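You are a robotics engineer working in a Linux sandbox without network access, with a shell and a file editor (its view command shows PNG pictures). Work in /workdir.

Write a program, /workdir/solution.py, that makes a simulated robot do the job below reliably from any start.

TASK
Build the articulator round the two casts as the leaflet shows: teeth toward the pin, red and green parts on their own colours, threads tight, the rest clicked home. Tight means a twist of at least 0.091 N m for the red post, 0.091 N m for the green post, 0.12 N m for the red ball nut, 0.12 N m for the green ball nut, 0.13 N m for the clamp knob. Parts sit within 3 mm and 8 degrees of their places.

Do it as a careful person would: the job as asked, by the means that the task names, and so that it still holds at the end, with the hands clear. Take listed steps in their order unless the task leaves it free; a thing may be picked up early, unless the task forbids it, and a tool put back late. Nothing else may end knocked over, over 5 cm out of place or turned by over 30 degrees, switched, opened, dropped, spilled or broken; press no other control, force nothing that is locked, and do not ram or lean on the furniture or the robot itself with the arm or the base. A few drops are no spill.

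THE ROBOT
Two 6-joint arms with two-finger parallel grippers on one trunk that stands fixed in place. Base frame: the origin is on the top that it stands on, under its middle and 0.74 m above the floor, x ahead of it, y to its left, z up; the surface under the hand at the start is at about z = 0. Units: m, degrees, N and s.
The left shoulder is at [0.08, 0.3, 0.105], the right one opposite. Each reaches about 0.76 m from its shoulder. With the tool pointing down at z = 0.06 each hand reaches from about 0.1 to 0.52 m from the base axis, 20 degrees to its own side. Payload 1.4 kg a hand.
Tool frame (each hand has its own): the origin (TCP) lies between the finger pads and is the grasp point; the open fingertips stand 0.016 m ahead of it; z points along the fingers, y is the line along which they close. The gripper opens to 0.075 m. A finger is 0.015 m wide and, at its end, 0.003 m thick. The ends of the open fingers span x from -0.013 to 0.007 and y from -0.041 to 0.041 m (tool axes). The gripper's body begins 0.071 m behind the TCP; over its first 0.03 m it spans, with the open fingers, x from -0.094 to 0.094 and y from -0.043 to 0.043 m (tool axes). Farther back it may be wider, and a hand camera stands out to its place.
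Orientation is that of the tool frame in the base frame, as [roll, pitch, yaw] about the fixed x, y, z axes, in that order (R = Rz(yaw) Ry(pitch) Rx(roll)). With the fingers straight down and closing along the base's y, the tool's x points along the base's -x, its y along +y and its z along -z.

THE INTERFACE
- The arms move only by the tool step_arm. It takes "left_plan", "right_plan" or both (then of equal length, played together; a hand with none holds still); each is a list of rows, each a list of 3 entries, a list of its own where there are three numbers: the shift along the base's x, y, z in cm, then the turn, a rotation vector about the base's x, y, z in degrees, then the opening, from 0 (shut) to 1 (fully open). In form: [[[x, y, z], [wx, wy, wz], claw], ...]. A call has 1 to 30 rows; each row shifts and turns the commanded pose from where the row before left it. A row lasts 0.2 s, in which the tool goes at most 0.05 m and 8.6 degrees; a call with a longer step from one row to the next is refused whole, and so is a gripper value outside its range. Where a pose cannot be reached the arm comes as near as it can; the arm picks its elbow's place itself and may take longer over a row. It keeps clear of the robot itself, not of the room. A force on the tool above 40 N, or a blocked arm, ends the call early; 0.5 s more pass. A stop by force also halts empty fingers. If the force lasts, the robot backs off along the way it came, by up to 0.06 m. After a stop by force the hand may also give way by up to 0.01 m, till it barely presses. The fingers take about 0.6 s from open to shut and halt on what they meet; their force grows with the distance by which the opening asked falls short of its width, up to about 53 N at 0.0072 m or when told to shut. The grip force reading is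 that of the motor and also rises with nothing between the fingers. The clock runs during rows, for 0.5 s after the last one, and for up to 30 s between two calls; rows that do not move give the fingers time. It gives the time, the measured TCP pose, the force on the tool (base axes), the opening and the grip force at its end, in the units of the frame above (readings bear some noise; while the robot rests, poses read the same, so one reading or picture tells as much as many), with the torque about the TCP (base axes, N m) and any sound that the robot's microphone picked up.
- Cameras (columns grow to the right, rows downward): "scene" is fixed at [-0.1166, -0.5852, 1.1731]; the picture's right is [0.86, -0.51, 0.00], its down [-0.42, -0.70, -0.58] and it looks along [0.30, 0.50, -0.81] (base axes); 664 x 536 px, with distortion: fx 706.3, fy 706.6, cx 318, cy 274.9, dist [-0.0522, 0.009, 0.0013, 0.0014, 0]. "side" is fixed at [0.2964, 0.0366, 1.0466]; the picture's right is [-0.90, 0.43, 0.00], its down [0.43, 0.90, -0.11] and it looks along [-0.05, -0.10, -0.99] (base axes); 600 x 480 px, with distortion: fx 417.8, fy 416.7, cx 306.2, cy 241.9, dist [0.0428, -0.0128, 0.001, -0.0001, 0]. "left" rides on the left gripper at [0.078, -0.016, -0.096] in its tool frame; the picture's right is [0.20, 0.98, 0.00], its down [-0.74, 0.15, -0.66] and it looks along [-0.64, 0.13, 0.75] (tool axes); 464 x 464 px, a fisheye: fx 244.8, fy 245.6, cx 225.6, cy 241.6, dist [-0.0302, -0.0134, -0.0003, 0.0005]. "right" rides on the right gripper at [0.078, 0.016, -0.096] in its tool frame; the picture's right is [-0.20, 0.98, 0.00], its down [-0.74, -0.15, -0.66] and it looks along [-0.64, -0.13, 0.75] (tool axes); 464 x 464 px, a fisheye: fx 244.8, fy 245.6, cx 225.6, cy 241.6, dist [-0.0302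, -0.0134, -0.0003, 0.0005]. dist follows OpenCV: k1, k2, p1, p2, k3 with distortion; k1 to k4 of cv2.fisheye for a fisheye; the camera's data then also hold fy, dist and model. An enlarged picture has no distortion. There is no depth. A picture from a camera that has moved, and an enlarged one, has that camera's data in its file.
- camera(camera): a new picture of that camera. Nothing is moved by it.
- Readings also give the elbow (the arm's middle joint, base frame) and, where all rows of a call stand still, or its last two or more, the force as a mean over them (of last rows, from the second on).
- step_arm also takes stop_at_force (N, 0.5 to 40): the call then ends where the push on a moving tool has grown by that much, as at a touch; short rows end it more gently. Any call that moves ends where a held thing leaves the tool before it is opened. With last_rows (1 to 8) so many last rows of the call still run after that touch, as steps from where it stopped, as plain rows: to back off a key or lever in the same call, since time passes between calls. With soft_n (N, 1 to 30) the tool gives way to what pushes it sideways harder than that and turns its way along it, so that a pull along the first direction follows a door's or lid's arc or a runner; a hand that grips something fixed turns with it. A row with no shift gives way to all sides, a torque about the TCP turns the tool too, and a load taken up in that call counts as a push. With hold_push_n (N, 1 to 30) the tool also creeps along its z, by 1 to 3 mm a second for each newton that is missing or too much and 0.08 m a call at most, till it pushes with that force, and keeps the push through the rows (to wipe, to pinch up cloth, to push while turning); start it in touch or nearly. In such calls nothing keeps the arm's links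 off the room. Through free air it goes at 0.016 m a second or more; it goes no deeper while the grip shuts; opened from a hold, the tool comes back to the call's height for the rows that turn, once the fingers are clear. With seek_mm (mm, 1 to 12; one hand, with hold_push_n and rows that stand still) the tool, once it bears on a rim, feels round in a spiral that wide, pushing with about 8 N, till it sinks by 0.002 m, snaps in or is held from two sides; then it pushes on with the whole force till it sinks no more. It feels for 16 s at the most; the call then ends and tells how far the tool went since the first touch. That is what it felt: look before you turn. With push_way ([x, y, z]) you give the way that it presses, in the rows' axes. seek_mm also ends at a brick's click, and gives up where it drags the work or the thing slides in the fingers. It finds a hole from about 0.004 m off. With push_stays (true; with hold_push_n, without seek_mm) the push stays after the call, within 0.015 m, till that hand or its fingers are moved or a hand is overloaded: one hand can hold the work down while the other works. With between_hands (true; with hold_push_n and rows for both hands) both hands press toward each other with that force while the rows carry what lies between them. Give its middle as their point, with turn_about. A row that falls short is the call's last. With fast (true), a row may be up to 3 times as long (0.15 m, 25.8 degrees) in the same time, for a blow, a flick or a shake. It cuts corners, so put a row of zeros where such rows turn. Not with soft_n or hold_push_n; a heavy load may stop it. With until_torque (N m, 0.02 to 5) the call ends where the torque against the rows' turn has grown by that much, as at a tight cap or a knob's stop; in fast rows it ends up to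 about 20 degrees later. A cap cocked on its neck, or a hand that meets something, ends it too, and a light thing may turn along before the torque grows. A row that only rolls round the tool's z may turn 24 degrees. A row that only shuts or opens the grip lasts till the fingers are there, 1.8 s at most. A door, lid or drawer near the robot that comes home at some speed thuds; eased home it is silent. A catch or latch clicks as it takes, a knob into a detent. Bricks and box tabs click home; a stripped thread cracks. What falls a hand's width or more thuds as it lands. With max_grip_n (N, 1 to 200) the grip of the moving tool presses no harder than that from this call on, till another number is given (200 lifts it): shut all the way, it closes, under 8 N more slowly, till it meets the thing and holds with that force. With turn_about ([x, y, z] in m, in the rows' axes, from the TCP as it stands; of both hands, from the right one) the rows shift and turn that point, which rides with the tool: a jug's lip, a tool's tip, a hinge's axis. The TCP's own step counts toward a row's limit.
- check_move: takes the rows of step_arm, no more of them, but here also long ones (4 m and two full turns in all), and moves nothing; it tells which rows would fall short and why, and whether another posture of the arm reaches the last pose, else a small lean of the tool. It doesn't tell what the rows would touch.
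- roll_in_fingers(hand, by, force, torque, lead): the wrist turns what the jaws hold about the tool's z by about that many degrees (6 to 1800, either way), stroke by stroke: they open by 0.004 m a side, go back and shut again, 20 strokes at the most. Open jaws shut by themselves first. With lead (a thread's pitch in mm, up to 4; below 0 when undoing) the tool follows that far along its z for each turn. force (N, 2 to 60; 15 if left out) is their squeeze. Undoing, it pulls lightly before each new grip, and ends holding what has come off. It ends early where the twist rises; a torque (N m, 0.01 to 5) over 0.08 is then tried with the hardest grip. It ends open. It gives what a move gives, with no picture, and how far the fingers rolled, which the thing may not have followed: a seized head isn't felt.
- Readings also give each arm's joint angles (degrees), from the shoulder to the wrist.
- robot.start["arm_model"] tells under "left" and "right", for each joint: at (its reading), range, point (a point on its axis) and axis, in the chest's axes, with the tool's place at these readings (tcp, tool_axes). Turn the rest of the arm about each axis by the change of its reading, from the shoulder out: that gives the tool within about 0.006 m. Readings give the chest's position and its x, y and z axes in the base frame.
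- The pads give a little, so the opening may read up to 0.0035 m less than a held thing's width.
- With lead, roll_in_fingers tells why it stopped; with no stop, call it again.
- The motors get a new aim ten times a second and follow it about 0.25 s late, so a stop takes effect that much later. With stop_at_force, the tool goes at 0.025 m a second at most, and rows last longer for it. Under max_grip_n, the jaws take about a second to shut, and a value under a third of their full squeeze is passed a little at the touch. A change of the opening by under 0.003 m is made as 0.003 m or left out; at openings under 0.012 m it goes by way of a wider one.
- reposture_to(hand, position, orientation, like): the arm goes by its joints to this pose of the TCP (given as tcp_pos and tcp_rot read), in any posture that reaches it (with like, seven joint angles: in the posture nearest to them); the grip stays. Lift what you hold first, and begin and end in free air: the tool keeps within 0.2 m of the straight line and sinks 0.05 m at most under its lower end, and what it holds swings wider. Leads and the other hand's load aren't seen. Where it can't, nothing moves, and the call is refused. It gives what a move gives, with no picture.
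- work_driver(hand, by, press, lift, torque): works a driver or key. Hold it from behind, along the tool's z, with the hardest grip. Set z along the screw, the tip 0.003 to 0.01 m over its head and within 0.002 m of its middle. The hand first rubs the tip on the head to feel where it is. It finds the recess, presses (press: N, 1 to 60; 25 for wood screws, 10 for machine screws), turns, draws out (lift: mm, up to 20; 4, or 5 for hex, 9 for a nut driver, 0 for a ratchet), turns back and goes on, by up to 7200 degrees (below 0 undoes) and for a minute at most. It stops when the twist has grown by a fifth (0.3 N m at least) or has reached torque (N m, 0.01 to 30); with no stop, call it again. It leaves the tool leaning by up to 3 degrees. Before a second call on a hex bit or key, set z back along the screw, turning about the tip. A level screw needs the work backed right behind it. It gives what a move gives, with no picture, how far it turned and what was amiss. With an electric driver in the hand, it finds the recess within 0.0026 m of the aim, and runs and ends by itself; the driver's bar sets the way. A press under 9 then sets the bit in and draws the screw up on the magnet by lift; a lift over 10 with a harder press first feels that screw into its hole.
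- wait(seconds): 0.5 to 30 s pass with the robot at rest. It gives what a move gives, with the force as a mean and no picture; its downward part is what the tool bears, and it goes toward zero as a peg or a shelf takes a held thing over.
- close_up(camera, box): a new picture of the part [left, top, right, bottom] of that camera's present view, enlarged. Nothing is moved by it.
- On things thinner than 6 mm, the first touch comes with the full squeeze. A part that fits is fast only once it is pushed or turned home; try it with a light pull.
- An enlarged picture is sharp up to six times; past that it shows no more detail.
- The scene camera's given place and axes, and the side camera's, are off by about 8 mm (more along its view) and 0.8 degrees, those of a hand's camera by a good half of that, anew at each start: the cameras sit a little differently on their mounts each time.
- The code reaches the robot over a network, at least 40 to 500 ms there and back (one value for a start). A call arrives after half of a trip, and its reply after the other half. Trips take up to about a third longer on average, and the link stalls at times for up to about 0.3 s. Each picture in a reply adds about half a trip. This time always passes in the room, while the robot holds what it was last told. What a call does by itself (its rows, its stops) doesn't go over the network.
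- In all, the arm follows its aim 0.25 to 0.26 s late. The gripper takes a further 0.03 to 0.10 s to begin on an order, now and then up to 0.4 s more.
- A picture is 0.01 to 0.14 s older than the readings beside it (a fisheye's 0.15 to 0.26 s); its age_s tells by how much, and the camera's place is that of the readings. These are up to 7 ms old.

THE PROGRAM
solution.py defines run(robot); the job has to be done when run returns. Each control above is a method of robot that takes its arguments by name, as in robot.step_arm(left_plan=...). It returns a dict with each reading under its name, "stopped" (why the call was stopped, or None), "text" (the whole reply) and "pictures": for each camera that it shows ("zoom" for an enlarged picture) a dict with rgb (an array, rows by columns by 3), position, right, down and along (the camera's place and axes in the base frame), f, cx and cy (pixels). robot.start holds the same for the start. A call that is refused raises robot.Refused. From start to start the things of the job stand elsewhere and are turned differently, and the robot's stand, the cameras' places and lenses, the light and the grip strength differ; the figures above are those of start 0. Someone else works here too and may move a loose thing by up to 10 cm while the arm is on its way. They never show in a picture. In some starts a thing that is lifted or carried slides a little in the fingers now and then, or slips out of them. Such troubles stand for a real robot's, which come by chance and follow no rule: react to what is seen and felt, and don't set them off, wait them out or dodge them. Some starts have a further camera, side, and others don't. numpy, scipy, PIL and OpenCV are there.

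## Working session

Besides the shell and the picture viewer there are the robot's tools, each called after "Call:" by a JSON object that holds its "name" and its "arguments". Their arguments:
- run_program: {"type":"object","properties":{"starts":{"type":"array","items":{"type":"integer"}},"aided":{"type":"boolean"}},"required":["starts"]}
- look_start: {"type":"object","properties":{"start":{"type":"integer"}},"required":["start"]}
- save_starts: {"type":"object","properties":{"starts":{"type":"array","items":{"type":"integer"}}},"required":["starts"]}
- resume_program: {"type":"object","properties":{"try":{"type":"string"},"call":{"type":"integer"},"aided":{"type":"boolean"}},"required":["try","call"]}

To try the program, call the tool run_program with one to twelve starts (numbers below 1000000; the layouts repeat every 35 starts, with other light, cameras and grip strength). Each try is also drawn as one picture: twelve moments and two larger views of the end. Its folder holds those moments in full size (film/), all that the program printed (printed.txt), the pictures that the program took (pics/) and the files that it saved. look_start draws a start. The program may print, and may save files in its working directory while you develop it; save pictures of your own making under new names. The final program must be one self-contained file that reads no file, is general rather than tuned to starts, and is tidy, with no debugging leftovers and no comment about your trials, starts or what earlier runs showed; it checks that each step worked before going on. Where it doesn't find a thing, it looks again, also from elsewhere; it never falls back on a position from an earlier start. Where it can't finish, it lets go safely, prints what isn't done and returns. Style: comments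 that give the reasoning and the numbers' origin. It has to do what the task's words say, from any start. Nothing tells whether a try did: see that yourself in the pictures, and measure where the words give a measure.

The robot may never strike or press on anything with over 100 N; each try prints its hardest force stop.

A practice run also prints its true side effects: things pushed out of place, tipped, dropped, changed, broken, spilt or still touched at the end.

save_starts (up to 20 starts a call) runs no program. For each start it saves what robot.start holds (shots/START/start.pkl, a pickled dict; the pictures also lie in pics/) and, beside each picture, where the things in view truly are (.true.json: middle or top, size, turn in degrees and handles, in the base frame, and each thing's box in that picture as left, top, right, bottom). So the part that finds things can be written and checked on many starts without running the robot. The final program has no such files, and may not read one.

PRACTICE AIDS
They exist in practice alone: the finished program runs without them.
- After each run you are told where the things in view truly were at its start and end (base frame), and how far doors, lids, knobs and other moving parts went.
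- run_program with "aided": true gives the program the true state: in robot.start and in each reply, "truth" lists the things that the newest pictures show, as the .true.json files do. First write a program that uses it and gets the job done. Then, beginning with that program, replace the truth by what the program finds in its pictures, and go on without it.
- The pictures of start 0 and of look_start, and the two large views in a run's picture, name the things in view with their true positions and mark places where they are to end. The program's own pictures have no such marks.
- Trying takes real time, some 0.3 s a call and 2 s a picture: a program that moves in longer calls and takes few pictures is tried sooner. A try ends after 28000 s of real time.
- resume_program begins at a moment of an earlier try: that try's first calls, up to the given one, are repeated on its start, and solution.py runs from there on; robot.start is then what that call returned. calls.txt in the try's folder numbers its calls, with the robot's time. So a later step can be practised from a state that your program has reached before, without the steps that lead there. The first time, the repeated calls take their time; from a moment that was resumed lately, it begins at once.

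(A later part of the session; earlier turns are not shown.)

```bash
cd /workdir; cat src/36_belief* src/38_kit*
```

```text
# ======================================================================================
# What is believed about the arms, the cameras and the parts: one extended Kalman filter. The
# readings are off by degrees, so every picture of a part also calibrates the arm that took it.
# A twist is (speed at the base origin, turn), so that a point p moves by speed + turn x p.
# ======================================================================================

def skew(v):
    return np.array([[0, -v[2], v[1]], [v[2], 0, -v[0]], [-v[1], v[0], 0]])


def twist_from_step(T):
    """Turns a step of pose T, as nudged() takes it, into a twist."""
    matrix = np.eye(6)
    matrix[:3, 3:] = skew(T[:3, 3])
    return matrix


class Node:
    """A pose within its parent's."""

    def __init__(self, value, parent=None):
        self.value, self.parent = value, parent

    @property
    def T(self):
        return self.value if self.parent is None else self.parent.T @ self.value

    def changed(self, value, step):
        return nudged(value, step)

    def twists(self):
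        """The twist that each of its own unknowns gives it."""
        outer = np.eye(3) if self.parent is None else self.parent.T[:3, :3]
        return twist_from_step(self.T) @ np.kron(np.eye(2), outer)


class Body(Node):
    def __init__(self, shape, value, parent=None):
        super().__init__(value, parent)
        self.shape = shape


class Wrist(Node):
    """The true tool pose of an arm. Its unknowns are six joint offsets, six amounts of play, and
    how far joints 2 to 4 sag under the arm's weight (radians per N m)."""

    # The offsets are the task's "2 to 6 degrees"; play and sag were measured against a fixed part.
    PLAY = np.array([0.16, 0.1, 0.12, 0.1, 0.1, 0.16]) * DEG
    SPREAD = np.r_[np.array([1.2, 1.2, 1.5, 2.0, 1.5, 3.0]) * DEG, PLAY, np.array([0.1, 0.25, 0.4]) * DEG]
    USUAL_TORQUES = (7.0, 4.7, 0.0)                     # over the middle of the bench

    def __init__(self, side, reading):
        super().__init__(np.r_[np.zeros(12), np.array([0.05, 0.3, 0.3]) * DEG])
        self.side, self.reading = side, reading
        self.cache = None, None, None

    def error(self, reading):
        """True joint angles less the read ones."""
        error = self.value[:6] + self.value[6:12]
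        error[1:4] += self.value[12:] * (weight_torques(reading) - self.USUAL_TORQUES)
        return error

    @property
    def q(self):
        return self.reading + self.error(self.reading)

    @property
    def T(self):
        if self.cache[0] is not self.value or self.cache[1] is not self.reading:
            self.cache = self.value, self.reading, forward(self.side, self.q)
        return self.cache[2]

    def changed(self, value, step):
        return value + step

    def twists(self):
        joints = twist_from_step(self.T) @ jacobian(self.side, self.q)
        return np.c_[joints, joints, joints[:, 1:4] * (weight_torques(self.reading) - self.USUAL_TORQUES)]


class Belief:
    """Evidence is first proposed, which moves the nodes, and then either accepted or rejected."""

    def __init__(self):
        self.slots, self.covariance = {}, np.zeros((0, 0))
        self.before = self.step = self.after = None

    def add(self, node, spread):
        """Takes a node in, or forgets all that was known of it; spread are standard deviations."""
        if node not in self.slots:
            count = len(self.covariance)
            self.slots[node] = slice(count, count + len(spread))
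            self.covariance = np.pad(self.covariance, (0, len(spread)))
        self.covariance[self.slots[node]] = self.covariance[:, self.slots[node]] = 0
        self.loosen(node, spread)

    def loosen(self, node, spread):
        spread = np.asarray(spread, float)
        self.covariance[self.slots[node], self.slots[node]] += np.diag(spread ** 2) if spread.ndim == 1 else spread

    def twists(self, node):
        """The twist that each unknown gives a node."""
        matrix = np.zeros((6, len(self.covariance)))
        while node is not None:
            if node in self.slots:
                matrix[:, self.slots[node]] = node.twists()
            node = node.parent
        return matrix

    def doubt(self, node, against=None, point=None):
        """Covariance of the shift (at point) and turn of a node as seen from another."""
        rows = np.linalg.inv(twist_from_step(node.T if point is None else pose(point))) @ (
            self.twists(node) - self.twists(against))
        return rows @ self.covariance @ rows.T

    def hand_over(self, node, parent):
        """Gives a node another parent, leaving it where it is."""
        relative, T = self.twists(node) - self.twists(parent), node.T
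        node.parent, node.value = parent, T if parent is None else inv(parent.T) @ T
        change = np.eye(len(self.covariance))
        change[self.slots[node]] = np.linalg.solve(node.twists(), relative)
        self.covariance = change @ self.covariance @ change.T

    def move_arm(self, wrist, reading):
        """A joint that has turned by a degree or so has taken up its play anew."""
        kept = np.exp(-np.abs(reading - wrist.reading) / (1.0 * DEG) - 0.03)
        scale = np.ones(len(self.covariance))
        scale[self.slots[wrist]][6:12] = kept
        self.covariance *= np.outer(scale, scale)
        drift = 0.15 * DEG * np.sqrt(np.abs(reading - wrist.reading))   # for all that this model leaves out
        self.loosen(wrist, np.r_[drift, wrist.PLAY * np.sqrt(1 - kept ** 2), np.zeros(3)])
        wrist.value, wrist.reading = wrist.value * scale[self.slots[wrist]], reading

    def propose(self, evidence):
        """One Gauss-Newton step. Each item of evidence holds the rows that make a measured quantity
        of the unknowns, its information matrix, and that matrix times what the quantity lacks."""
        count = len(self.covariance)
        if self.before is None:
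            self.before, self.step = {node: node.value for node in self.slots}, np.zeros(count)
        information, pull = np.zeros((count, count)), np.zeros(count)
        for rows, weight, lack in evidence:
            information += rows.T @ weight @ rows
            pull += rows.T @ lack
        used = np.flatnonzero(information.any(0))
        information, reach = information[np.ix_(used, used)], self.covariance[:, used]
        gain = reach @ np.linalg.inv(np.eye(len(used)) + information @ reach[used])
        self.step = gain @ (pull[used] + information @ self.step[used])
        self.after = gain @ information, reach
        for node, slot in self.slots.items():
            if self.step[slot].any() or node.value is not self.before[node]:
                node.value = node.changed(self.before[node], self.step[slot])

    def surprise(self):
        """By how many standard deviations the proposal moves the unknown that it moves most."""
        return np.abs(self.step / np.sqrt(np.diag(self.covariance) + 1e-14)).max()

    def accept(self):
        covariance = self.covariance - self.after[0] @ self.after[1].T
        self.covariance, self.before = (covariance + covariance.T) / 2, None

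    def reject(self):
        for node, value in (self.before or {}).items():
            node.value = value
        self.before = None

    def state(self, node, point, direction, lack, spread, against=None):
        """Accepts as known that a point of a node lies farther along a direction by lack."""
        row = np.r_[direction, np.cross(point, direction)] @ (self.twists(node) - self.twists(against))
        self.propose([(row[None], np.array([[spread ** -2.0]]), np.array([lack * spread ** -2.0]))])
        self.accept()



# ======================================================================================
# The kit: where each part belongs, how it may lie about, and where it can be held.
# ======================================================================================

ROUND = 24                                              # a round part is tried in so many spins


def leaning(degrees):
    """Which way is up, in the axes of a part that has fallen over by an angle about its x."""
    return rot(X * degrees * DEG) @ Z


def count_usual(ways):
    """In a list of ways, the rare ones follow after None."""
    return [way is None for way in [*ways, None]].index(True)


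Grips = namedtuple("Grips", "pose width price")


def grips_at(sites, is_round):
    """The tool poses, in a part's axes, that hold it at the sites: from every side round the line of
    closing and to several depths. Deep holds at the first site are the cheapest."""
    grips, usual = [], count_usual(sites)
    for number, (point, line, width, (least, most)) in enumerate(filter(None, sites)):
        price = 0.3 * number if number < usual else 4.0
        for angle, flip in itertools.product(np.arange(-180, 180, 7.5), (0,) if is_round else (0, 180)):
            axes = swing(Y, line) @ rot(Y * angle * DEG) @ TOOL_DOWN @ rot(Z * flip * DEG)
            for depth in np.linspace(least, most, 1 + min(5, round((most - least) / 1.3))):
                grips.append((pose(np.multiply(point, MM) + axes @ (Z * depth * MM - TIP), axes), width * MM,
                              price + math.exp((least - depth) / 3)))
    return Grips(*map(np.array, zip(*grips))) if grips else None


class Part(Body):
    """Lengths are given in millimetres.

    seat: its place in the lower frame, and the part that carries it.
    spins: how many turns about z leave it the same.
    rests: which way may be up when it lies about.
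    grips: the point between the pads, the line of closing, the width, and the range of how far the
        fingertips may pass that point. The rare ones serve to get it out of a tight place.
    travel: how far it goes down from first meeting a peg to its seat; thread: how much of that is screwed.
    twist: what the task asks of a thread, in N m.
    layings: the ways, besides the first of rests, that it may be set down for a new grip.
    loose: it neither screws nor clicks, but is held by later parts.
    mark: a sphere round the feature that tells which way it lies, where its outline does not.
    """

    def __init__(self, name, shape, colour, seat, on=None, spins=1, rests=(0,), grips=(), travel=0, thread=0,
                 twist=0.0, layings=(), loose=False, mark=None):
        super().__init__(shape, pose(0.27 * X))         # till it is seen, the search for it begins mid-bench
        self.name, self.colour, self.on, self.spins, self.loose = name, colour, on, spins, loose
        self.seat, self.stages, self.thread = pose(np.multiply(seat, MM)), np.ravel(travel) * MM, thread * MM
        self.travel = self.stages[0]
        self.usual = count_usual(rests)
        self.rests = [leaning(rest) if np.isscalar(rest) else rest for rest in rests if rest is not None]
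        self.layings = [(self.rests[0], 0.0)] + [(leaning(angle), 1.0) for angle in layings]
        self.grips = grips_at(grips, spins == ROUND)
        self.small = shape.radius < 0.025 or spins == ROUND   # such a one often lies on top of another
        self.score = self.best_score = 0.0              # how well it shows where it is taken to be, and has shown
        self.home = self.clicked = False
        self.offered = False                            # whether it has been brought down to its seat
        self.mark, self.twist, self.turned = mark, twist, 0.0
        self.cramped = 0                                # how often there seemed to be no room to take it
        self.duds = []                                  # where it seemed to be, but was not from close by

    def resting(self, up, yaws):
        """Its poses with that way up and its middle over the origin, one for each of the yaws."""
        rotation = swing(up, Z) if up[2] > -0.999 else rot(X * math.pi)
        place = -rotation @ self.shape.middle
        place[2] = -(self.shape.hull @ up).min()
        return pose(rotation=rot(np.outer(yaws, Z))) @ pose(place, rotation)


def kit():
    """The parts in the order of the leaflet."""
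    disc, hole = (0, 38, None, 180, 90, 142), (0, 0, 0, 5.5)
    frame = Part("lower frame", lower_frame(), BLUE, (0, 0, 0))
    posts = [Part(name + " post", post(colour), colour, (x, 56, 16), frame, ROUND, (0, None, 90),
                  [((0, 0, 50), Y, 16, (4, 17))], travel=11, thread=4, twist=0.091, layings=(90,))
             for name, colour, x in (("red", RED, -50), ("green", GREEN, 50))]
    bar = Part("cross bar", cross_bar(), STEEL, (0, 56, 78), frame, 2, (0, None, 90),
               [((x, 0, 3.9), Y, 19.8, (0, 3)) for x in (0, -25, 25)], travel=17, loose=True)
    nuts = [Part(name + " ball nut", ball_nut(colour), colour, (x, 56, 86), on, ROUND, (90, 108, 0),
                 [((0, 0, 6.5), Y, 17.7, (1.5, 8)), None, ((0, 0, 12.2), Z, 24.4, (4, 4))], travel=9, thread=6, twist=0.12)
            for name, colour, x, on in (("red", RED, -50, posts[0]), ("green", GREEN, 50, posts[1]))]
    plate_grips = [((0, 0, 4), line, width, (0, 12)) for line, width in ((X, 58), (Y, 50), (X + Y, 65), (Y - X, 65))]
    plate_grips += [None] + [((x * way, y * way, 4), line, width, (1, 2.3))
                             for x, y, line, width in ((0, 13, X, 58), (16, 0, Y, 50)) for way in (-1, 1)]
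    cast_faces = [(0, 5, X, 59.4), (0, 0, Y, 54), (6.5, 0, (0.63, 0.77, 0), 62.7), (-6.5, 0, (-0.63, 0.77, 0), 62.7)]

    def cast_grips(z, less, depths):
        return [((x, y, z), line, width - less, depths) for x, y, line, width in cast_faces] + [None] + [
            ((x, y, z + 3.5), line, width - less, (1.5, 2.8)) for x, y, line, width in [(0, 17, X, 59.4), *cast_faces]]
    black = Part("black plate", black_plate(), BLACK, (0, 0, 16), frame, 2, (0, None, 180, 90), plate_grips,
                 travel=7, layings=(90,), loose=True, mark=(0, 0, 11, 17))
    table = Part("pin table", pin_table(), WHITE, (0, -64, 16), frame, ROUND, disc,
                 [((0, 0, 5.5), Y, 28, (1.5, 8))], travel=6, layings=(90, 97), mark=hole)
    lower = Part("lower cast", lower_cast(), YELLOW, (0, 0, 24), black, 1, (0, None, 180, -90),
                 cast_grips(6, 0, (1.5, 12)), travel=5, layings=(-90,), loose=True)
    upper = Part("upper cast", upper_cast(), WHITE, (0, 0, 56), lower, 1, (0, None, 180, -90),
                 cast_grips(30, 0.8, (3, 12)), travel=5, layings=(-90,), loose=True)
    orange = Part("orange plate", orange_plate(), ORANGE, (0, 0, 93), upper, 1, (0, None, 139, -139, 90),
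                  plate_grips, travel=5, layings=(90,), loose=True, mark=(0, -17, 12, 6))
    top = Part("upper frame", upper_frame(), BLUE, (0, 0, 101), orange, 1, (0, None, 180, -90),
               [((0, 15, 6.5), X, 40, (1.5, 12)), None, ((0, -18, 6.5), X, 40, (3, 4.3))],
               travel=(22, 9), layings=(-90,), loose=True, mark=(0, 46, 17, 6))
    pin = Part("guide pin", guide_pin(), YELLOW, (0, -64, 26), top, ROUND, (0, None, -87),
               [((0, 0, 96), Y, 13.8, (3, 8))], travel=88, loose=True)
    knob = Part("clamp knob", clamp_knob(), BLACK, (0, 0, 114), orange, ROUND, disc,
                [((0, 0, 8.5), Y, 25.6, (2, 7))], travel=9, thread=6, twist=0.13, layings=(90, 97), mark=hole)
    support = Part("support pin", support_pin(), BLACK, (0, 46, 114), top, ROUND, (90, None, 0),
                   [((0, 0, 22), Y, 12, (1.5, 12)), None, ((0, 0, 7), Y, 12, (3, 3)), ((0, 0, 33), Y, 13, (3, 3)),
                    ((0, 0, 20.1), Z, 40.2, (3, 3))], travel=7)
    caps = [Part("joint cap", joint_cap(), YELLOW, (x, 56, 114), top, ROUND, (0, 38, 180, None, 90, 142),
                 [((0, 0, 4.5), Y, 22, (0, 8))], travel=6, layings=(90, 97), mark=hole) for x in (-50, 50)]
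    return [frame, *posts, bar, *nuts, black, table, lower, upper, orange, top, pin, knob, support, *caps]
```

```bash
cd /workdir; cat src/40_view* src/44_camera*
```

```text
# ======================================================================================
# Pictures, and fitting shapes to them by their edges.
# ======================================================================================

def ramp(value, low, high):
    return np.clip((value - low) / (high - low), 0, 1)


def sample(image, u, v):
    """Bilinear samples of an image at two equally shaped 2-D arrays of pixel places."""
    return cv2.remap(image, u.astype(np.float32), v.astype(np.float32), cv2.INTER_LINEAR,
                     borderMode=cv2.BORDER_REPLICATE)


def neutral_colour(rgb):
    """The colour that this camera gives to grey: the bench fills most of a whole picture."""
    pixels = rgb.reshape(-1, 3)[::7].astype(float)
    pixels = pixels[pixels.mean(1) > np.percentile(pixels.mean(1), 55)]
    return np.median(pixels / pixels.mean(1, keepdims=True), 0)


def in_sight(eye, points, spheres):
    """Which points have none of the spheres between them and the eye."""
    sights, centres = points - eye, spheres[:, :3] - eye
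    along = unit(sights) @ centres.T
    return ~(((centres ** 2).sum(1) - along ** 2 < spheres[:, 3] ** 2) & (along > 0)
             & (along < np.linalg.norm(sights, axis=1)[:, None])).any(1)


class View:
    """A picture without distortion. It is of use till its camera is next moved."""

    def __init__(self, rgb, focal, centre, camera, neutral, blur=0.7):
        self.focal, self.centre, self.camera = focal, np.asarray(centre, float), camera
        self.size = np.array(rgb.shape[1::-1])
        self.image = cv2.GaussianBlur(rgb.astype(np.float32), (0, 0), blur) / np.float32(neutral)
        self.maps, self.valid, self.blockers = {}, None, np.zeros((0, 4))

    @property
    def T(self):
        return self.camera.T

    def project(self, points):
        local = apply(inv(self.T), points)
        return self.centre + self.focal * local[..., :2] / np.maximum(local[..., 2:], 1e-3)

    def rays(self, pixels):
        """Directions through pixels, scaled to unit depth."""
        flat = (np.asarray(pixels) - self.centre) / self.focal
        return np.concatenate([flat, np.ones_like(flat[..., :1])], -1) @ self.T[:3, :3].T

    def on_level(self, pixels, z):
        rays, eye = self.rays(pixels), self.T[:3, 3]
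        return eye + rays * ((z - eye[2]) / np.minimum(rays[..., 2:], -1e-6))

    def shows(self, pixels, border=3):
        return ((pixels >= border) & (pixels < self.size - 1 - border)).all(-1)

    def unblocked(self, points):
        return in_sight(self.T[:3, 3], points, self.blockers)

    def likeness(self, colour):
        """How well each pixel suits a colour class, from 0 to 1."""
        if "hsv" not in self.maps:
            hue, saturation, value = cv2.split(cv2.cvtColor(self.image, cv2.COLOR_RGB2HSV))
            # Grain gives dark pixels a false colour, so their saturation counts for less.
            self.maps["hsv"] = hue, saturation * value / (value + 10), value
        if colour not in self.maps:
            hue, saturation, value = self.maps["hsv"]
            if colour in PAINTS:
                middle, width, least = PAINTS[colour]
                off = np.abs((hue - middle + 180) % 360 - 180)
                like = ramp(off, 1.5 * width, 0.8 * width) * ramp(saturation, 0.7 * least, 1.3 * least)
            elif colour == BLACK:                       # it may shine nearly as bright as the bench
                like = ramp(saturation, 0.34, 0.18) * ramp(value / np.percentile(value[::4, ::4], 80), 1.0, 0.65)
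            elif colour in (WHITE, STEEL):              # the thin shadow beside a part is much darker
                like = ramp(saturation, 0.34, 0.18) * ramp(value / (cv2.blur(value, (31, 31)) + 1), 0.33, 0.55)
            else:
                like = np.ones_like(hue)
            self.maps[colour] = like.astype(np.float32)
        return self.maps[colour]

    def shade(self):
        """Brightness against that of the bench nearby."""
        if "shade" not in self.maps:
            self.likeness(ANY)
            _, saturation, value = self.maps["hsv"]
            coarse, grey = value[::8, ::8], saturation[::8, ::8] < 0.15
            level = np.median(coarse[grey]) if grey.any() else 128.0
            local = ndimage.median_filter(np.where(grey & (coarse > 0.45 * level), coarse, level), 15)
            self.maps["shade"] = value / (cv2.resize(local.astype(np.float32), value.shape[::-1]) + 1)
        return self.maps["shade"]

    def face_likeness(self, colour):
        """As likeness(), but stricter on black and white: it is for the middle of a face."""
        if colour == BLACK:
            return self.likeness(colour) * ramp(self.shade(), 0.9, 0.7)
        if colour == WHITE:
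            return self.likeness(colour) * ramp(self.shade(), 0.6, 0.95)
        return self.likeness(colour)

    def plain_edges(self):
        """The pixels of edges that have no paint beside them."""
        if "plain" not in self.maps:
            grey = cv2.GaussianBlur(self.image.mean(2), (0, 0), 1.0)
            slope = cv2.magnitude(cv2.Sobel(grey, -1, 1, 0), cv2.Sobel(grey, -1, 0, 1)) / 4 / (grey + 30)
            self.maps["plain"] = ramp(slope, 0.04, 0.08) * cv2.erode(self.likeness(STEEL) + self.likeness(BLACK),
                                                                     np.ones((5, 5))).clip(0, 1)
        return self.maps["plain"]

    def steps(self, colour, lone, shrink):
        """For a coarse search: 16 maps, one for each direction, of how well a place suits an edge that
        has the colour in that direction and, if lone, not in the other. They are shrunk by a factor."""
        def shrunk(image):
            return cv2.resize(image, None, fx=1 / shrink, fy=1 / shrink, interpolation=cv2.INTER_AREA)
        if ("slopes", shrink) not in self.maps:
            image = shrunk(self.image)
            du, dv = (cv2.Sobel(image, -1, 1 - k, k) / 4 / (image.mean(2, keepdims=True) + 30) for k in (0, 1))
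            uu, uv, vv = (du * du).sum(2), (du * dv).sum(2), (dv * dv).sum(2)
            squares = [c * c * uu + 2 * c * s * uv + s * s * vv for c, s in circle(1, 16)[:8].tolist()]
            self.maps["slopes", shrink] = [square / (square + 0.09 ** 2) * ramp(square / (uu + vv + 1e-9), 0.6, 0.9)
                                           for square in squares]
        if (colour, lone, shrink) not in self.maps:
            like, maps = shrunk(self.likeness(colour)), []
            for k, (c, s) in enumerate(circle(1.6, 16)):
                ahead, behind = (cv2.warpAffine(like, np.array([[1, 0, -g * c], [0, 1, -g * s]]), like.shape[::-1])
                                 for g in (1, -1))
                suits = self.maps["slopes", shrink][k % 8] * (0.15 + 0.85 * ahead)
                if lone and colour in PAINTS:
                    suits *= 1 - 0.7 * behind
                maps.append(cv2.GaussianBlur(cv2.dilate(suits, np.ones((3, 3))), (3, 3), 0.8))
            self.maps[colour, lone, shrink] = (np.array(maps) * 255).astype(np.uint8)
        return self.maps[colour, lone, shrink]


def first_hit(bodies, eye, rays):
    """Depth, colour class and body number of what each ray meets first."""
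    depth = np.full(len(rays), np.inf)
    colour, number = np.full(len(rays), NONE), np.full(len(rays), -1)
    directions = unit(rays)
    for n, body in enumerate(bodies):
        T, shape = body.T, body.shape
        middle = apply(T, shape.middle) - eye
        near = np.flatnonzero(middle @ middle - (directions @ middle) ** 2 < shape.radius ** 2)
        if len(near):
            t, piece = shape.cast((eye - T[:3, 3]) @ T[:3, :3], rays[near] @ T[:3, :3])
            nearer = t < depth[near]
            which = near[nearer]
            depth[which], colour[which], number[which] = t[nearer], shape.colours[piece[nearer]], n
    return depth, colour, number


class Edges:
    """Samples, a few pixels apart, of the edges of one body that a view should show."""

    BESIDE = 2.5                                        # px: past the blur of an edge

    def __init__(self, view, body, bodies, spacing=5.0, everywhere=False, blocked=True):
        self.view, self.body, self.swell = view, body, 0.0
        T, camera = body.T, view.T
        eye = camera[:3, 3]
        points, tangents = body.shape.outline((eye - T[:3, 3]) @ T[:3, :3])
        world = apply(T, points)
        pixels = view.project(world)
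        along = view.project(world + tangents @ T[:3, :3].T * EDGE_STEP * MM) - pixels
        length = np.linalg.norm(along, axis=1)
        depth = (world - eye) @ camera[:3, 2]
        self.scale = view.focal / max(depth.mean(), 0.05)           # pixels to the metre
        keep = np.diff(np.floor(np.cumsum(np.minimum(length, spacing)) / spacing), prepend=0) > 0
        keep = np.flatnonzero(keep & (view.shows(pixels) | everywhere) & (depth > 0.02))
        met = first_hit(bodies, eye, view.rays(pixels[keep]))[0]
        keep = keep[(met > depth[keep] - 0.7 * MM) & (view.unblocked(world[keep]) if blocked else True)]
        self.points, self.pixels = points[keep], pixels[keep]
        self.normals = unit(along[keep][:, ::-1] * (1, -1))
        beside = np.r_[self.pixels - self.BESIDE * self.normals, self.pixels + self.BESIDE * self.normals]
        met, colour, number = (a.reshape(2, -1) for a in first_hit(bodies, eye, view.rays(beside)))
        self.colours = colour
        # Where only the shading changes, the light may well hide the edge.
        jump, own = np.diff(np.minimum(met, 9), axis=0)[0], 1.0 * (number == bodies.index(body))
        self.plain = (colour[0] != colour[1]) | (np.abs(jump) > 6 * MM)
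        self.outward = np.where(own[0] != own[1], own[0] - own[1], np.sign(jump) * (np.abs(jump) > 3 * MM))
        self.due = np.where(self.plain, 1.0, 0.25).astype(np.float32)

    def slide(self, shifts, shrink):
        """How well the edges suit the picture when moved by each of the shifts (in shrunk pixels)."""
        painted = np.isin(self.colours, list(PAINTS)) * 2 + (self.colours > ANY)
        side = (painted[1] >= painted[0]).astype(int)
        colours, lone = np.maximum(self.colours[side, np.arange(len(side))], ANY), self.colours[0] != self.colours[1]
        toward = self.normals * (2 * side - 1)[:, None]
        direction = np.round(np.arctan2(toward[:, 1], toward[:, 0]) * 8 / math.pi).astype(int) % 16
        places = np.round((self.pixels + 0.5) / shrink - 0.5).astype(int)
        total = np.zeros(len(shifts), np.float32)
        for colour, alone in set(zip(colours.tolist(), lone.tolist())):
            rows, maps = (colours == colour) & (lone == alone), self.view.steps(colour, alone, shrink)
            u, v = ((places[rows, k, None] + shifts[:, k]).clip(0, maps.shape[2 - k] - 1) for k in (0, 1))
            total += self.due[rows] @ maps[direction[rows, None], v, u]
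        return total / (255 * max(self.due.sum(), 1))

    def measure(self, reach):
        """Keeps the three best steps in the picture along each normal, within reach pixels."""
        view, count = self.view, len(self.points)
        if not count:
            self.offsets = self.quality = np.zeros((0, 3))
            return
        steps = np.arange(-reach - 2, reach + 3)
        u, v = (self.pixels[:, k, None] + self.normals[:, k, None] * steps for k in (0, 1))
        du, dv = -1.5 * self.normals[:, 1:], 1.5 * self.normals[:, :1]
        before, profile, after = (sample(view.image, u + k * du, v + k * dv) for k in (-1, 0, 1))
        sideways = np.linalg.norm(after - before, axis=2)[:, 1:-1] * 2 / 3
        profile = (before + profile + after) / 3
        slope = np.linalg.norm(profile[:, 2:] - profile[:, :-2], axis=2)
        contrast = slope / (profile[:, 1:-1].mean(2) + 30)
        quality = contrast ** 2 / (contrast ** 2 + 0.09 ** 2)       # grain alone gives about 0.03
        quality *= ramp(sideways / (slope + 1e-6), 1.0, 0.45)
        u, v = u[:, 1:-1], v[:, 1:-1]
        for side, sign in ((0, -1), (1, 1)):
            du, dv = (sign * self.BESIDE * self.normals[:, k, None] for k in (0, 1))
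            own, other = self.colours[side], self.colours[1 - side]
            for colour in set(own.tolist()) - {NONE, ANY}:
                rows = own == colour
                # Seen at a glancing angle, as near an outline, paint shines grey; so look farther in too.
                near, *far = (sample(view.likeness(colour), (u + k * du)[rows], (v + k * dv)[rows])
                              for k in (1, 3, max(3, 2 * MM * self.scale / self.BESIDE)))
                quality[rows] *= 0.15 + 0.85 * np.maximum(near, 0.7 * np.maximum(*far))
                rows &= other == NONE
                if colour in PAINTS and rows.any():                 # an outline has that paint on one side only
                    quality[rows] *= 1 - 0.7 * sample(view.likeness(colour), (u - du)[rows], (v - dv)[rows])
        left, here, right = slope[:, :-2], slope[:, 1:-1], slope[:, 2:]
        quality = quality[:, 1:-1] * ((here >= left) & (here > right))
        offsets = steps[2:-2] + 0.5 * (right - left) / np.maximum(2 * here - left - right, 1e-6)
        best = np.argsort(-quality * np.exp(-0.5 * (steps[2:-2] / reach) ** 2), 1)[:, :3]
        self.quality = np.take_along_axis(quality, best, 1)
        self.offsets = np.take_along_axis(offsets, best, 1).clip(-reach - 1, reach + 1)

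    def misses(self, tolerance):
        """For the present poses: world points, their misses in pixels, and how far to trust these."""
        world = apply(self.body.T, self.points)
        moved = ((self.view.project(world) - self.pixels) * self.normals).sum(1)
        misses = self.offsets - moved[:, None]
        trust = self.quality / (1 + ((misses - self.swell) / tolerance) ** 2) ** 2
        best = trust.argmax(1)[:, None]
        return world, np.take_along_axis(misses, best, 1)[:, 0], np.take_along_axis(trust, best, 1)[:, 0]

    def support(self, tolerance=2.0):
        """How much of the edges that must show was found, and how much there is of them."""
        return self.due @ self.misses(tolerance)[2], self.due.sum()

    def equations(self, tolerance):
        """Normal equations for a twist of the body against the camera."""
        world, miss, trust = self.misses(tolerance)
        camera = self.view.T
        local = apply(inv(camera), world)
        scale = self.view.focal / local[:, 2]
        across = (self.normals * local[:, :2]).sum(1) / local[:, 2]
        gradient = (np.c_[self.normals, -across] * scale[:, None]) @ camera[:3, :3].T
        # Blur and the shapes' own errors make a body seem some 0.3 mm fatter or longer than it is, which
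        # must not be taken for its being nearer. These two unknowns are eliminated again at the end.
        spokes = world - world.mean(0)
        swelling = np.c_[self.outward * scale, (gradient * spokes).sum(1) / (spokes.std(0).max() + MM)] * 0.3 * MM
        rows = np.c_[gradient, np.cross(world, gradient), swelling]
        # Rounded corners and the shapes' own errors are alike all along an edge, so a sample counts as
        # good to a pixel or 0.25 mm at best, and no body for more than 60 samples.
        weight = trust * np.where(self.plain, 1, 0.6)
        weight /= max(1, weight.sum() / 60) * np.maximum(max(1, 0.5 * tolerance), 0.25 * MM * scale) ** 2
        matrix, pull = (rows.T * weight) @ rows, (rows.T * weight) @ miss
        solver = np.linalg.inv(matrix[6:, 6:] + np.eye(2))
        self.swell = swelling @ (solver @ pull[6:]).clip(-1.5, 1.5)[:, None]
        return matrix[:6, :6] - matrix[:6, 6:] @ solver @ matrix[6:, :6], pull[:6] - matrix[:6, 6:] @ solver @ pull[6:]


def square_of(reach, step=1):
    line = np.arange(-(reach // step), reach // step + 1) * step
    return np.stack(np.meshgrid(line, line), -1).reshape(-1, 2)


def catch(belief, view, group, bodies):
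    """Evidence of where in the picture a group of bodies is, from sliding their edges as far as the
    first of them is in doubt."""
    body, camera = group[0], view.T
    middle = apply(body.T, body.shape.middle)
    local = apply(inv(camera), middle)
    local[2] = max(local[2], 0.05)
    gradient = np.c_[np.eye(2), -local[:2] / local[2]] @ camera[:3, :3].T * view.focal / local[2]
    doubt = gradient @ belief.doubt(body, view.camera, middle)[:3, :3] @ gradient.T + np.eye(2)
    reach = 3.5 * math.sqrt(np.linalg.eigvalsh(doubt)[1])
    sets = [Edges(view, member, bodies, 8.0) for member in group] if reach > 9 else []
    count = sum(len(edges.points) for edges in sets)
    if count < 8:
        return []
    shrink = int(np.clip(round(0.6 * MM * view.focal / local[2]), 2, 4))
    shifts = square_of(min(int(reach / shrink), 70))
    far = ((shifts @ np.linalg.inv(doubt)) * shifts).sum(1) * shrink ** 2
    shifts, far = shifts[far < 16], far[far < 16]
    scores = sum(edges.slide(shifts, shrink) * len(edges.points) for edges in sets) / count
    shift = shifts[np.argmax(scores - 0.004 * far)] * shrink
    rows = np.c_[gradient, np.cross(middle, gradient)] @ (belief.twists(body) - belief.twists(view.camera))
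    return [(rows, np.eye(2) / shrink ** 2, shift / shrink ** 2)]


def fit(belief, view, group, others=(), reach=10, slide=True, rounds=1):
    """Proposes the belief that lays the edges of a group of bodies on those in a view; others only
    hide them. Returns for each how much of its edges was found, and how much of them should show."""
    bodies = list(group) + [body for body in others if body not in group]
    belief.propose(catch(belief, view, group, bodies) if slide else [])
    for reach in [reach] * rounds + [6] * (reach > 9) + [4, 3]:
        sets = [Edges(view, body, bodies, 5.0 if reach < 8 else 7.0) for body in group]
        for edges in sets:
            edges.measure(reach)
        for tolerance in np.array([0.8, 0.55, 0.4, 0.4]) * reach:
            belief.propose([(belief.twists(edges.body) - belief.twists(view.camera), *edges.equations(tolerance))
                            for edges in sets if len(edges.points)])
    return np.array([edges.support() for edges in sets])


def picture_pose(picture):
    u, _, v = np.linalg.svd(np.c_[picture["right"], picture["down"], picture["along"]])
    return pose(picture["position"], u @ v)


class Camera(Node):
    """Takes enlarged pictures, which have no distortion, of given places. Its own pose is what a single
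    picture is off by from the mount: the readings' noise, and the arm's creep since they were taken."""

    JITTER = np.repeat([0.5 * MM, 0.1 * DEG], 3)

    def __init__(self, robot, belief, name, wrist=None):
        picture = robot.start["pictures"][name]
        T = picture_pose(picture)
        self.mount = Node(T if wrist is None else inv(forward(name, wrist.reading)) @ T, wrist)
        super().__init__(np.eye(4), self.mount)
        self.robot, self.belief, self.name, self.wrist, self.lens = robot, belief, name, wrist, picture
        # The task puts a fixed camera 8 mm and 0.8 degrees off, and a hand's by a good half of that.
        belief.add(self.mount, np.repeat([8 * MM, 0.8 * DEG], 3) * (1.0 if wrist is None else 0.6))
        self.size = np.array(picture["rgb"].shape[1::-1])
        self.neutral = neutral_colour(picture["rgb"])

    def pixels(self, flat):
        """Where the whole picture shows the directions (x, y, 1), to a pixel or two."""
        lens, radius = self.lens, np.maximum(np.linalg.norm(flat, axis=-1, keepdims=True), 1e-9)
        bent = np.arctan(radius) if lens.get("model") == "fisheye" else radius
        k1, k2 = lens.get("dist", (0, 0))[:2]
        return (lens["cx"], lens["cy"]) + lens["f"] * flat / radius * bent * (1 + k1 * bent ** 2 + k2 * bent ** 4)

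    def sees(self, points, border=8):
        local = apply(inv(self.T), points)
        pixels = self.pixels(local[..., :2] / np.maximum(local[..., 2:], 1e-3))
        return (local[..., 2] > 0.02) & ((pixels > border) & (pixels < self.size - border)).all(-1)

    def look(self, points, margin=0.0):
        """An enlarged picture of those of the points that are in view, or None."""
        self.value = np.eye(4)
        self.belief.add(self, self.JITTER)
        points = np.reshape(points, (-1, 3))
        local = apply(inv(self.T), points[self.sees(points, 0)])
        if not len(local):
            return None
        flat, room = local[:, :2] / local[:, 2:], margin / local[:, 2:]
        low, high = (flat - room).min(0), (flat + room).max(0)
        half = self.size * max(((high - low) / self.size).max(), 1 / (6 * self.lens["f"])) / 2
        # The picture is the rectangle round the box's straightened corners, so the box is the one
        # that fits inside the corners of the rectangle that is wanted.
        corners = self.pixels((low + high) / 2 + half * np.array([[[-1, -1], [1, -1]], [[-1, 1], [1, 1]]]))
        box = np.r_[np.maximum([corners[:, 0, 0].max(), corners[0, :, 1].max()], 0),
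                    np.minimum([corners[:, 1, 0].min(), corners[1, :, 1].min()], self.size - 1)].round()
        if (box[2:] - box[:2]).min() < 12:
            return None
        picture = self.robot.close_up(camera=self.name, box=box.astype(int).tolist())["pictures"]["zoom"]
        # Flutes and threads, which the shapes leave out, would show at more than 4 pixels to the millimetre.
        share = min(1.0, 4 / MM * local[:, 2].mean() / picture["f"])
        rgb = cv2.resize(picture["rgb"].astype(np.float32), None, fx=share, fy=share, interpolation=cv2.INTER_AREA)
        return View(rgb, picture["f"] * share, np.add((picture["cx"], picture["cy"]), 0.5) * share - 0.5, self, self.neutral)
```

```bash
cd /workdir; cat src/50_arm* src/60_find*
```

```text
# ======================================================================================
# Moving an arm. Joint angles are true ones, as believed, unless they are called readings.
# ======================================================================================

FULL_OPENING = 0.075
# Fitted to the logged aims, readings and forces of many moves: the stiffness of the joints (N m per
# radian), how far a sliding joint trails its aim (give or take 0.2 degrees), and how much farther
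# joints 2 to 4 do for each N m that they bear.
STIFFNESS = np.array([80, 80, 80, 10, 10, 10])
LAG = np.array([0.53, 0.38, 0.5, 0.72, 0.88, 0.82]) * DEG
LAG_UNDER_LOAD = np.array([0.125, 0.125, 0.45]) * DEG
CLOSE_ENOUGH = np.array([0.06, 0.1, 0.1, 0.07, 0.08, 0.2]) * DEG       # about the readings' noise


def read_pose(reply, side):
    return pose(reply[side + "_tcp_pos"], Rotation.from_euler("xyz", reply[side + "_tcp_rot"], degrees=True).as_matrix())


def row_for(step, opening):
    return [(step[:3] * 100).tolist(), (step[3:] / DEG).tolist(), float(opening / FULL_OPENING)]


def drawn_up(q, lean, wrist):
    """The same bearing with the forearm rising a little, so that the hand is 0.2 m or more up."""
    return np.array([q[0], lean * DEG, (69 - lean) * DEG, wrist * DEG, 0, q[5]])


def joint_line(*stations, step=2 * DEG):
    return np.vstack([stations[0]] + [np.linspace(a, b, 2 + int(np.abs(b - a).max() / step))[1:]
                                      for a, b in zip(stations, stations[1:])])


class Arm:
    def __init__(self, robot, belief, side):
        self.robot, self.belief, self.side = robot, belief, side
        self.aim = read_pose(robot.start, side)         # the commanded pose, which the rows count from
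        self.wrist = Wrist(side, inverse(side, self.aim))
        belief.add(self.wrist, Wrist.SPREAD)
        self.camera = Camera(robot, belief, side, self.wrist)
        self.fingers = [Body(finger(way), np.eye(4), self.wrist) for way in (-1, 1)]
        self.opening, self.load, self.held_width, self.clicks = FULL_OPENING, None, 0.0, 0
        self.partner = None
        self.extra_lags = np.zeros((2, 6))              # learned, for joints that turn backward and forward
        self.shunned = []                               # postures in which something has gone wrong
        # Turned to its own side and drawn up, it is out of the other's way and of the fixed cameras'.
        self.parking = np.array([95 if side == "left" else -95, 6, 63, 80, 0, 0]) * DEG
        self.note(robot.start)

    def note(self, reply):
        self.reply, self.width = reply, reply[self.side + "_gripper_width"]
        self.force, self.torque = (np.array(reply[self.side + name]) for name in ("_wrist_force", "_torque"))
        heard = set(re.findall("snap|click|pop", reply.get("text", "")))
        self.clicks += bool(heard - {"pop"}) - ("pop" in heard)         # a push fit pops as it comes out
        self.belief.move_arm(self.wrist, inverse(self.side, read_pose(reply, self.side)))
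        for body, way in zip(self.fingers, (-1, 1)):
            body.value = pose(Y * way * self.width / 2)

    def spheres(self, q):
        """Its bulk in a posture, without the thin blades of the fingers."""
        fingers = finger_spheres(self.width)
        hand = np.vstack([fingers[fingers[:, 3] > 0.012], hand_spheres(self.side)])
        return np.vstack([placed(forward(self.side, q), hand), link_spheres(self.side, q)])

    def own_ends(self):
        """The fingers and what they carry, in tool axes."""
        spheres = finger_spheres(max(self.width, self.opening))
        return spheres if self.load is None else np.vstack([spheres, placed(self.load.value, self.load.shape.spheres)])

    def ends(self, q):
        return placed(forward(self.side, q), self.own_ends())

    def from_shunned(self, q):
        """How far each of a stack of postures is from the shunned ones. The roll matters least."""
        weights = (1, 1, 1, 0.7, 0.7, 0.4)
        return cdist(q * weights, np.array(self.shunned) * weights).min(1) if self.shunned else np.full(len(q), math.pi)

    def reading_for(self, q):
        return q - self.wrist.error(q - self.wrist.error(q))

    def room(self, q):
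        """As joint_room(), for the readings that go with these angles."""
        return joint_room(q - self.wrist.value[:6])

    def send(self, aims, **options):
        """Plays one row for each of the joint aims. Tells whether all of them were carried out."""
        rows, longest = [], 3 if options.get("fast") else 1
        for q in aims:
            T = forward(self.side, np.clip(q, JOINT_LOW, JOINT_HIGH))
            step = difference(T, self.aim)
            count = 1 + int(max(np.linalg.norm(step[:3]) / 0.048, np.linalg.norm(step[3:]) / (8.4 * DEG)) / longest)
            rows += [row_for(step / count, self.opening)] * count
            self.aim = T
        for first in range(0, len(rows), 30):
            self.note(self.robot.step_arm(**{self.side + "_plan": rows[first:first + 30]}, **options))
            self.partner.note(self.reply)               # an arm at rest creeps, by some millimetres a minute
            if self.reply["stopped"] or "out of reach" in self.reply["text"]:
                self.aim = read_pose(self.reply, self.side)
                if "now the measured one" not in self.reply["text"]:
                    self.regain_aim()
                return False
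        return True

    def would_pass(self, postures, opening):
        """Whether the robot would let the arm come down through these postures."""
        way = [*joint_line(self.wrist.q, drawn_up(postures[0], -10, 60), postures[0], step=30 * DEG)[1:-1], *postures]
        aims = [self.aim] + [forward(self.side, self.reading_for(q)) for q in way]
        rows = [row_for(difference(after, before), opening) for before, after in zip(aims, aims[1:])]
        try:
            short = re.search(r"short: row (\d+, )*(\d+)", self.robot.check_move(**{self.side + "_plan": rows})["text"])
        except self.robot.Refused:
            return False
        return not short or int(short[2]) <= len(rows) - len(postures)

    def regain_aim(self):
        """Makes the commanded pose the measured one. It is not known after a call that fell short, and in a
        long move it may wander off the sum of the rows by 10 mm, which would spoil all fine moves."""
        reply, side = self.reply, self.side
        with contextlib.suppress(self.robot.Refused):
            self.note(self.robot.reposture_to(hand=side, position=reply[side + "_tcp_pos"],
                                              orientation=reply[side + "_tcp_rot"], like=reply[side + "_joint angles"]))
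            self.aim = read_pose(reply, side)

    def lead(self):
        return inverse(self.side, self.aim) - self.wrist.reading

    def lag(self, way, q=None):
        """How far the aim must be ahead for the joints to slide in the ways given by signs."""
        lag = LAG + np.where(way > 0, self.extra_lags[1], self.extra_lags[0])
        lag[1:4] += LAG_UNDER_LOAD * np.abs(weight_torques(self.wrist.reading if q is None else q))
        return way * lag

    def resting_lead(self):
        """The lead that is farthest from making any joint slide."""
        return (self.lag(np.ones(6)) + self.lag(-np.ones(6))) / 2

    def learn_lags(self, turned):
        """Friction differs with the start, the posture and the load. In free air a joint that has just
        turned shows its lag, and one that has not shows how large that is at least."""
        for row, way in enumerate((-1, 1)):
            excess = way * (self.lead() - self.lag(np.full(6, way)))
            self.extra_lags[row] += np.where(turned * way > 0.2 * DEG, 0.6 * excess, np.maximum(excess, 0))
        self.extra_lags = self.extra_lags.clip(-1.2 * LAG, 1.5 * LAG)

    def follow(self, path, speed=0.045, push=None, **options):
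        """Moves along a dense joint path, speed metres a row at most and gently at both ends. With push,
        a point and a force, the hand is in touch with something."""
        readings = np.array([self.wrist.reading] + [self.reading_for(q) for q in path[1:]])
        readings[1:, 3] = np.minimum(readings[1:, 3], 85.5 * DEG)       # at its very end joint 4 falls short
        poses = forward(self.side, readings)
        steps = np.array([difference(b, a) for a, b in zip(poses, poses[1:])])
        # The longest turn of a row, 8.6 degrees, counts as much as its longest shift, 0.05 m.
        lengths = np.maximum(np.linalg.norm(steps[:, :3], axis=1), np.linalg.norm(steps[:, 3:], axis=1) / 3.1) + 1e-9
        gone = np.cumsum(lengths) - lengths / 2
        rows = np.r_[0, np.cumsum(lengths / np.minimum(speed, 0.004 + 0.7 * np.minimum(gone, lengths.sum() - gone)))]
        times = np.linspace(0, rows[-1], 2 + int(rows[-1]))
        readings = np.stack([np.interp(times, rows, column) for column in readings.T], 1)
        aims, way, run = [], np.zeros(6), np.zeros(6)
        for before, after in zip(readings, readings[1:]):
            way = np.where(np.abs(after - before) > 0.02 * DEG, np.sign(after - before), way)
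            run = np.maximum(run * way, 0) * way + after - before
            aims.append(after + self.lag(way, after) + (self.bias_for(*push, after + self.wrist.error(after)) if push else 0))
        done = self.send(aims + aims[-1:], **options)
        if done and not push:
            self.learn_lags(run + self.wrist.reading - readings[-1])
        return done

    def line_to(self, T):
        """The joint path that takes the tool straight to T, leaning it only where it must."""
        start = self.wrist.T
        step = difference(T, start)
        count = 2 + int(max(np.linalg.norm(step[:3]) / (3 * MM), np.linalg.norm(step[3:]) / (2 * DEG)))
        poses = np.array([nudged(start, step * share) for share in np.linspace(0, 1, count)])
        path = inverse(self.side, poses)
        if self.room(path[1:]).min() < 0:
            path = np.where(self.room(path)[:, None] < 0, inverse_leaning(self.side, poses), path)
        if path[-1, 2] < STRETCHED - 10 * DEG:
            raise Setback("the arm does not reach")
        return path

    def point_jacobian(self, point, q=None):
        q = self.wrist.q if q is None else q
        matrix = jacobian(self.side, q)
        matrix[:3] += np.cross(matrix[3:].T, point - forward(self.side, q)[:3, 3]).T
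        return matrix

    def fine_turns(self, point, shift, turn):
        """The turns of four joints that shift a point of the hand and turn it about the vertical. Joint 2
        makes the last way down; the others are the wrist's, which run smoothly, unless it leans far."""
        matrix, options = self.point_jacobian(point)[[0, 1, 2, 5]], []
        for joints, price in (([1, 3, 4, 5], 1), ([1, 2, 4, 5], 3), ([0, 1, 3, 5], 3), ([0, 1, 2, 5], 5)):
            solver = np.linalg.pinv(matrix[:, joints])
            turns = np.zeros(6)
            turns[joints] = solver @ np.r_[shift, turn]
            options.append((price * np.linalg.norm(solver[:, :3]), turns))
        return min(options, key=lambda option: option[0])[1]

    def bias_for(self, point, force, q=None):
        """How far the aim must lie beyond the joints for a point of the hand to exert a force."""
        return self.point_jacobian(point, q)[:3].T @ force / STIFFNESS

    def creep(self, turns):
        """Turns joints by small angles, watching the readings; the others are left at rest."""
        goal, way = self.wrist.reading + turns, np.sign(turns)
        for _ in range(4):
            before = self.wrist.reading
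            way *= (goal - before) * way > CLOSE_ENOUGH
            if not way.any():
                break
            self.send([np.where(way, goal + self.lag(way), before + self.resting_lead())] * 2)
            self.learn_lags(self.wrist.reading - before)
        self.relax()

    def sink(self, angle, bias=0.0):
        """Lowers the hand by joint 2 alone, so that friction holds the others where they were set."""
        second = np.eye(6)[1]
        start = self.wrist.reading + np.where(second, self.lag(second * np.sign(angle)), self.resting_lead())
        aims = [start + second * angle * share for share in np.linspace(0, 1, 3 + int(abs(angle) / (0.5 * DEG)))[1:]]
        return self.send(aims + [aims[-1] + bias / 2, aims[-1] + bias])

    def relax(self):
        self.send([self.wrist.reading + self.resting_lead()])

    def ease_off(self):
        """Takes a push away gently, so that the hand does not spring."""
        rest = self.resting_lead()
        self.send([self.wrist.reading + rest + (self.lead() - rest) * share for share in (0.7, 0.4, 0.1, -0.1)])
        self.relax()

    def set_grip(self, opening, **options):
        self.opening = float(opening)
        return self.send([inverse(self.side, self.aim)], **options)


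# ======================================================================================
# Finding parts. A picture is redrawn as if the camera looked straight down, so that a part looks
# much the same wherever it lies, and the edges of each way that it can lie are slid over it.
# ======================================================================================

PLAN_SCALE = 0.7 * MM                                   # per pixel on the bench


def from_above(view, centre, half):
    """The square round a point of the bench, as the same eye would see it looking straight down."""
    eye, size = view.T[:3, 3], round(2 * half / PLAN_SCALE)
    camera = Node(inv(view.T) @ pose(eye, TOOL_DOWN), view.camera)
    focal = eye[2] / PLAN_SCALE
    middle = size / 2 - ((centre - eye) @ TOOL_DOWN)[:2] / PLAN_SCALE
    grid = np.stack(np.meshgrid(np.arange(size), np.arange(size)), -1)
    ground = eye + np.dstack([(grid - middle) / focal, np.ones((size, size))]) @ TOOL_DOWN * eye[2]
    source = view.project(ground.reshape(-1, 3)).reshape(size, size, 2)
    above = View(sample(view.image, source[..., 0], source[..., 1]), focal, middle, camera, 1.0, blur=0.4)
    coarse = ground[::6, ::6]
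    seen = view.unblocked(coarse.reshape(-1, 3)).reshape(coarse.shape[:2]) & (coarse[..., 0] > BENCH_EDGE)
    above.valid = view.shows(source) & (cv2.resize(seen.astype(np.uint8), (size, size)) > 0)
    return above


def silhouette(project, bodies, shape, margin):
    """The pixels of a picture of that shape which bodies cover, grown by a margin."""
    mask = np.zeros(shape, np.uint8)
    for body in bodies:
        T = body.T
        for corners in body.shape.corners:
            cv2.fillConvexPoly(mask, cv2.convexHull(project(apply(T, corners)).round().astype(np.int32)), 1)
    return cv2.dilate(mask, np.ones((2 * margin + 1, 2 * margin + 1))) > 0


def colour_match(view, body, others):
    """How well the faces of a body, away from their edges, have the colours that they should."""
    corners = view.project(apply(body.T, body.shape.hull))
    low, high = corners.min(0).clip(0, view.size - 9), corners.max(0).clip(9, view.size)
    step = max(1.5, math.sqrt(np.prod(high - low)) / 24)
    u, v = np.meshgrid(np.arange(low[0], high[0], step), np.arange(low[1], high[1], step))
    _, colours, numbers = first_hit([body, *others], view.T[:3, 3], view.rays(np.c_[u.ravel(), v.ravel()]))
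    colours = np.where(numbers == 0, colours, NONE).reshape(u.shape)
    total = weight = 0.0
    for colour in set(colours.ravel().tolist()) - {NONE, ANY}:
        inside = ndimage.binary_erosion(colours == colour)
        if inside.sum() > 3:                            # small faces count for more than their area
            total += math.sqrt(inside.sum()) * sample(view.face_likeness(colour), u, v)[inside].mean()
            weight += math.sqrt(inside.sum())
    return total / weight if weight else 0.0


def suggestions(above, part, rests, free):
    """Poses of a part that suit a picture from above, the best first. Its middle is sought only where
    the free pixels hold enough of its colour, or of edges if it is as grey as the bench."""
    shape, found = part.shape, []
    shrink = 2 if shape.radius < 0.055 else 4
    content = above.plain_edges() if part.colour in (WHITE, STEEL) else above.face_likeness(part.colour)
    size = round(min(1.5 * shape.radius, 0.035) / PLAN_SCALE) | 1
    likely = (cv2.blur(content * free, (size, size)) > 0.07) & above.valid
    places = np.argwhere(likely[::shrink, ::shrink])[:, ::-1]
    for up in rests if len(places) else ():
        upright = abs(up[2]) > 0.999
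        turn = 2 * math.pi / (part.spins if upright else 1)
        # Its rim turns by no more than the edge maps forgive, which is two of their pixels either way.
        count = 1 if upright and part.spins == ROUND else round(turn * shape.radius / (4.5 * shrink * PLAN_SCALE))
        # Over a window this wide, parallax moves its top against its foot by no more than that either.
        window = min(0.25, 6 * shrink * PLAN_SCALE * above.T[2, 3] / np.ptp(shape.hull @ up))
        windows = (places - places.min(0)) * shrink * PLAN_SCALE // window
        for number in np.unique(windows, axis=0):
            here = places[(windows == number).all(1)]
            middle = (here.min(0) + here.max(0)) // 2
            for T in part.resting(up, np.arange(count) * turn / count):
                mark = apply(T, shape.middle_of(part.colour))
                body = Body(shape, shifted(T, above.on_level(middle * shrink, mark[2]) - mark))
                scores = Edges(above, body, [body], 3.0 * shrink, everywhere=True).slide(here - middle, shrink)
                for _ in range(2):
                    best = here[scores.argmax()]
                    found.append((scores.max(), shifted(T, above.on_level(best * shrink, mark[2]) - mark)))
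                    scores[np.abs(here - best).max(1) * shrink * PLAN_SCALE < 0.015] = 0
    found.sort(key=lambda item: -item[0])
    kept = []                                           # no more than three tries at one place
    for score, T in found:
        middle = apply(T, shape.middle)
        if score > max(0.3, 0.6 * found[0][0]) and sum(np.linalg.norm(middle - other) < 0.015 for other in kept) < 3:
            kept.append(middle)
            yield T


def lies_flat(T):
    return np.abs(T[2, :3]).max() > 0.99


def free_spread(T, place, height):
    """Standard deviations for a part that rests on something. One that leans may lean more or less."""
    return [place, place, height] + [(0.5 if lies_flat(T) else 9) * DEG] * 2 + [8 * DEG]


def lowest_of(part, T):
    return apply(T, part.shape.hull)[:, 2].min()


def slid_to(view, part, T, level):
    """The pose that looks the same in a view, but rests on a surface at that level."""
    sight = view.T[:3, 3] - apply(T, part.shape.middle)
    return shifted(T, sight / sight[2] * (level - lowest_of(part, T)))


def look_alikes(view, part):
    """The poses that a part's present one is mistaken for from afar: turned about, or either side up."""
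    middle = apply(part.T, part.shape.middle)
    turns = yaw_of(part.T) + np.array([0, math.pi][:1 + (part.spins == 1)])
    poses = [T for up in part.rests if abs(up[2]) > 0.999 and up @ part.T[2, :3] < 0.99 for T in part.resting(up, turns)]
    if part.spins == 1 or part.T[2, 2] ** 2 < 0.99:
        poses.append(pose(rotation=rot(Z * math.pi)) @ part.T)
    return [slid_to(view, part, shifted(T, middle - apply(T, part.shape.middle)), lowest_of(part, part.T)) for T in poses]


def mark_shown(view, part, T, others):
    """How well the edges of a part's mark show: 0.4 or more where it is, and under 0.15 where it is not."""
    if part.mark is None:
        return 0.25
    body = Body(part.shape, T)
    edges = Edges(view, body, [body, *others], 2.0)
    near = np.linalg.norm(edges.points / MM - part.mark[:3], axis=1) < part.mark[3]
    if near.sum() < 6:
        return 0.25
    edges.measure(3)
    return edges.misses(2.0)[2][near].mean()


def trial(view, part, T, others):
    """Fits a part by itself, from a pose. Returns a score from 0 to 1, and the pose."""
    belief, body = Belief(), Body(part.shape, T)
    belief.add(body, free_spread(T, 2 * MM, 4 * MM))
    (found, count), = fit(belief, view, [body], others, reach=8, slide=False)
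    if found < 0.25 * count:
        return 0.0, T
    whole = Edges(view, body, [body], everywhere=True, blocked=False).due.sum()
    score = found / (0.6 * count + 0.4 * whole + 4) * colour_match(view, body, others)
    if part.spins == ROUND and part.mark:               # a disc that is seen edge on looks like any stripe
        score *= 0.6 + 0.4 * ramp(abs(unit(view.T[:3, 3] - T[:3, 3]) @ body.T[:3, 2]), 0.1, 0.35)
    return score, slid_to(view, part, body.T, lowest_of(part, T))
```

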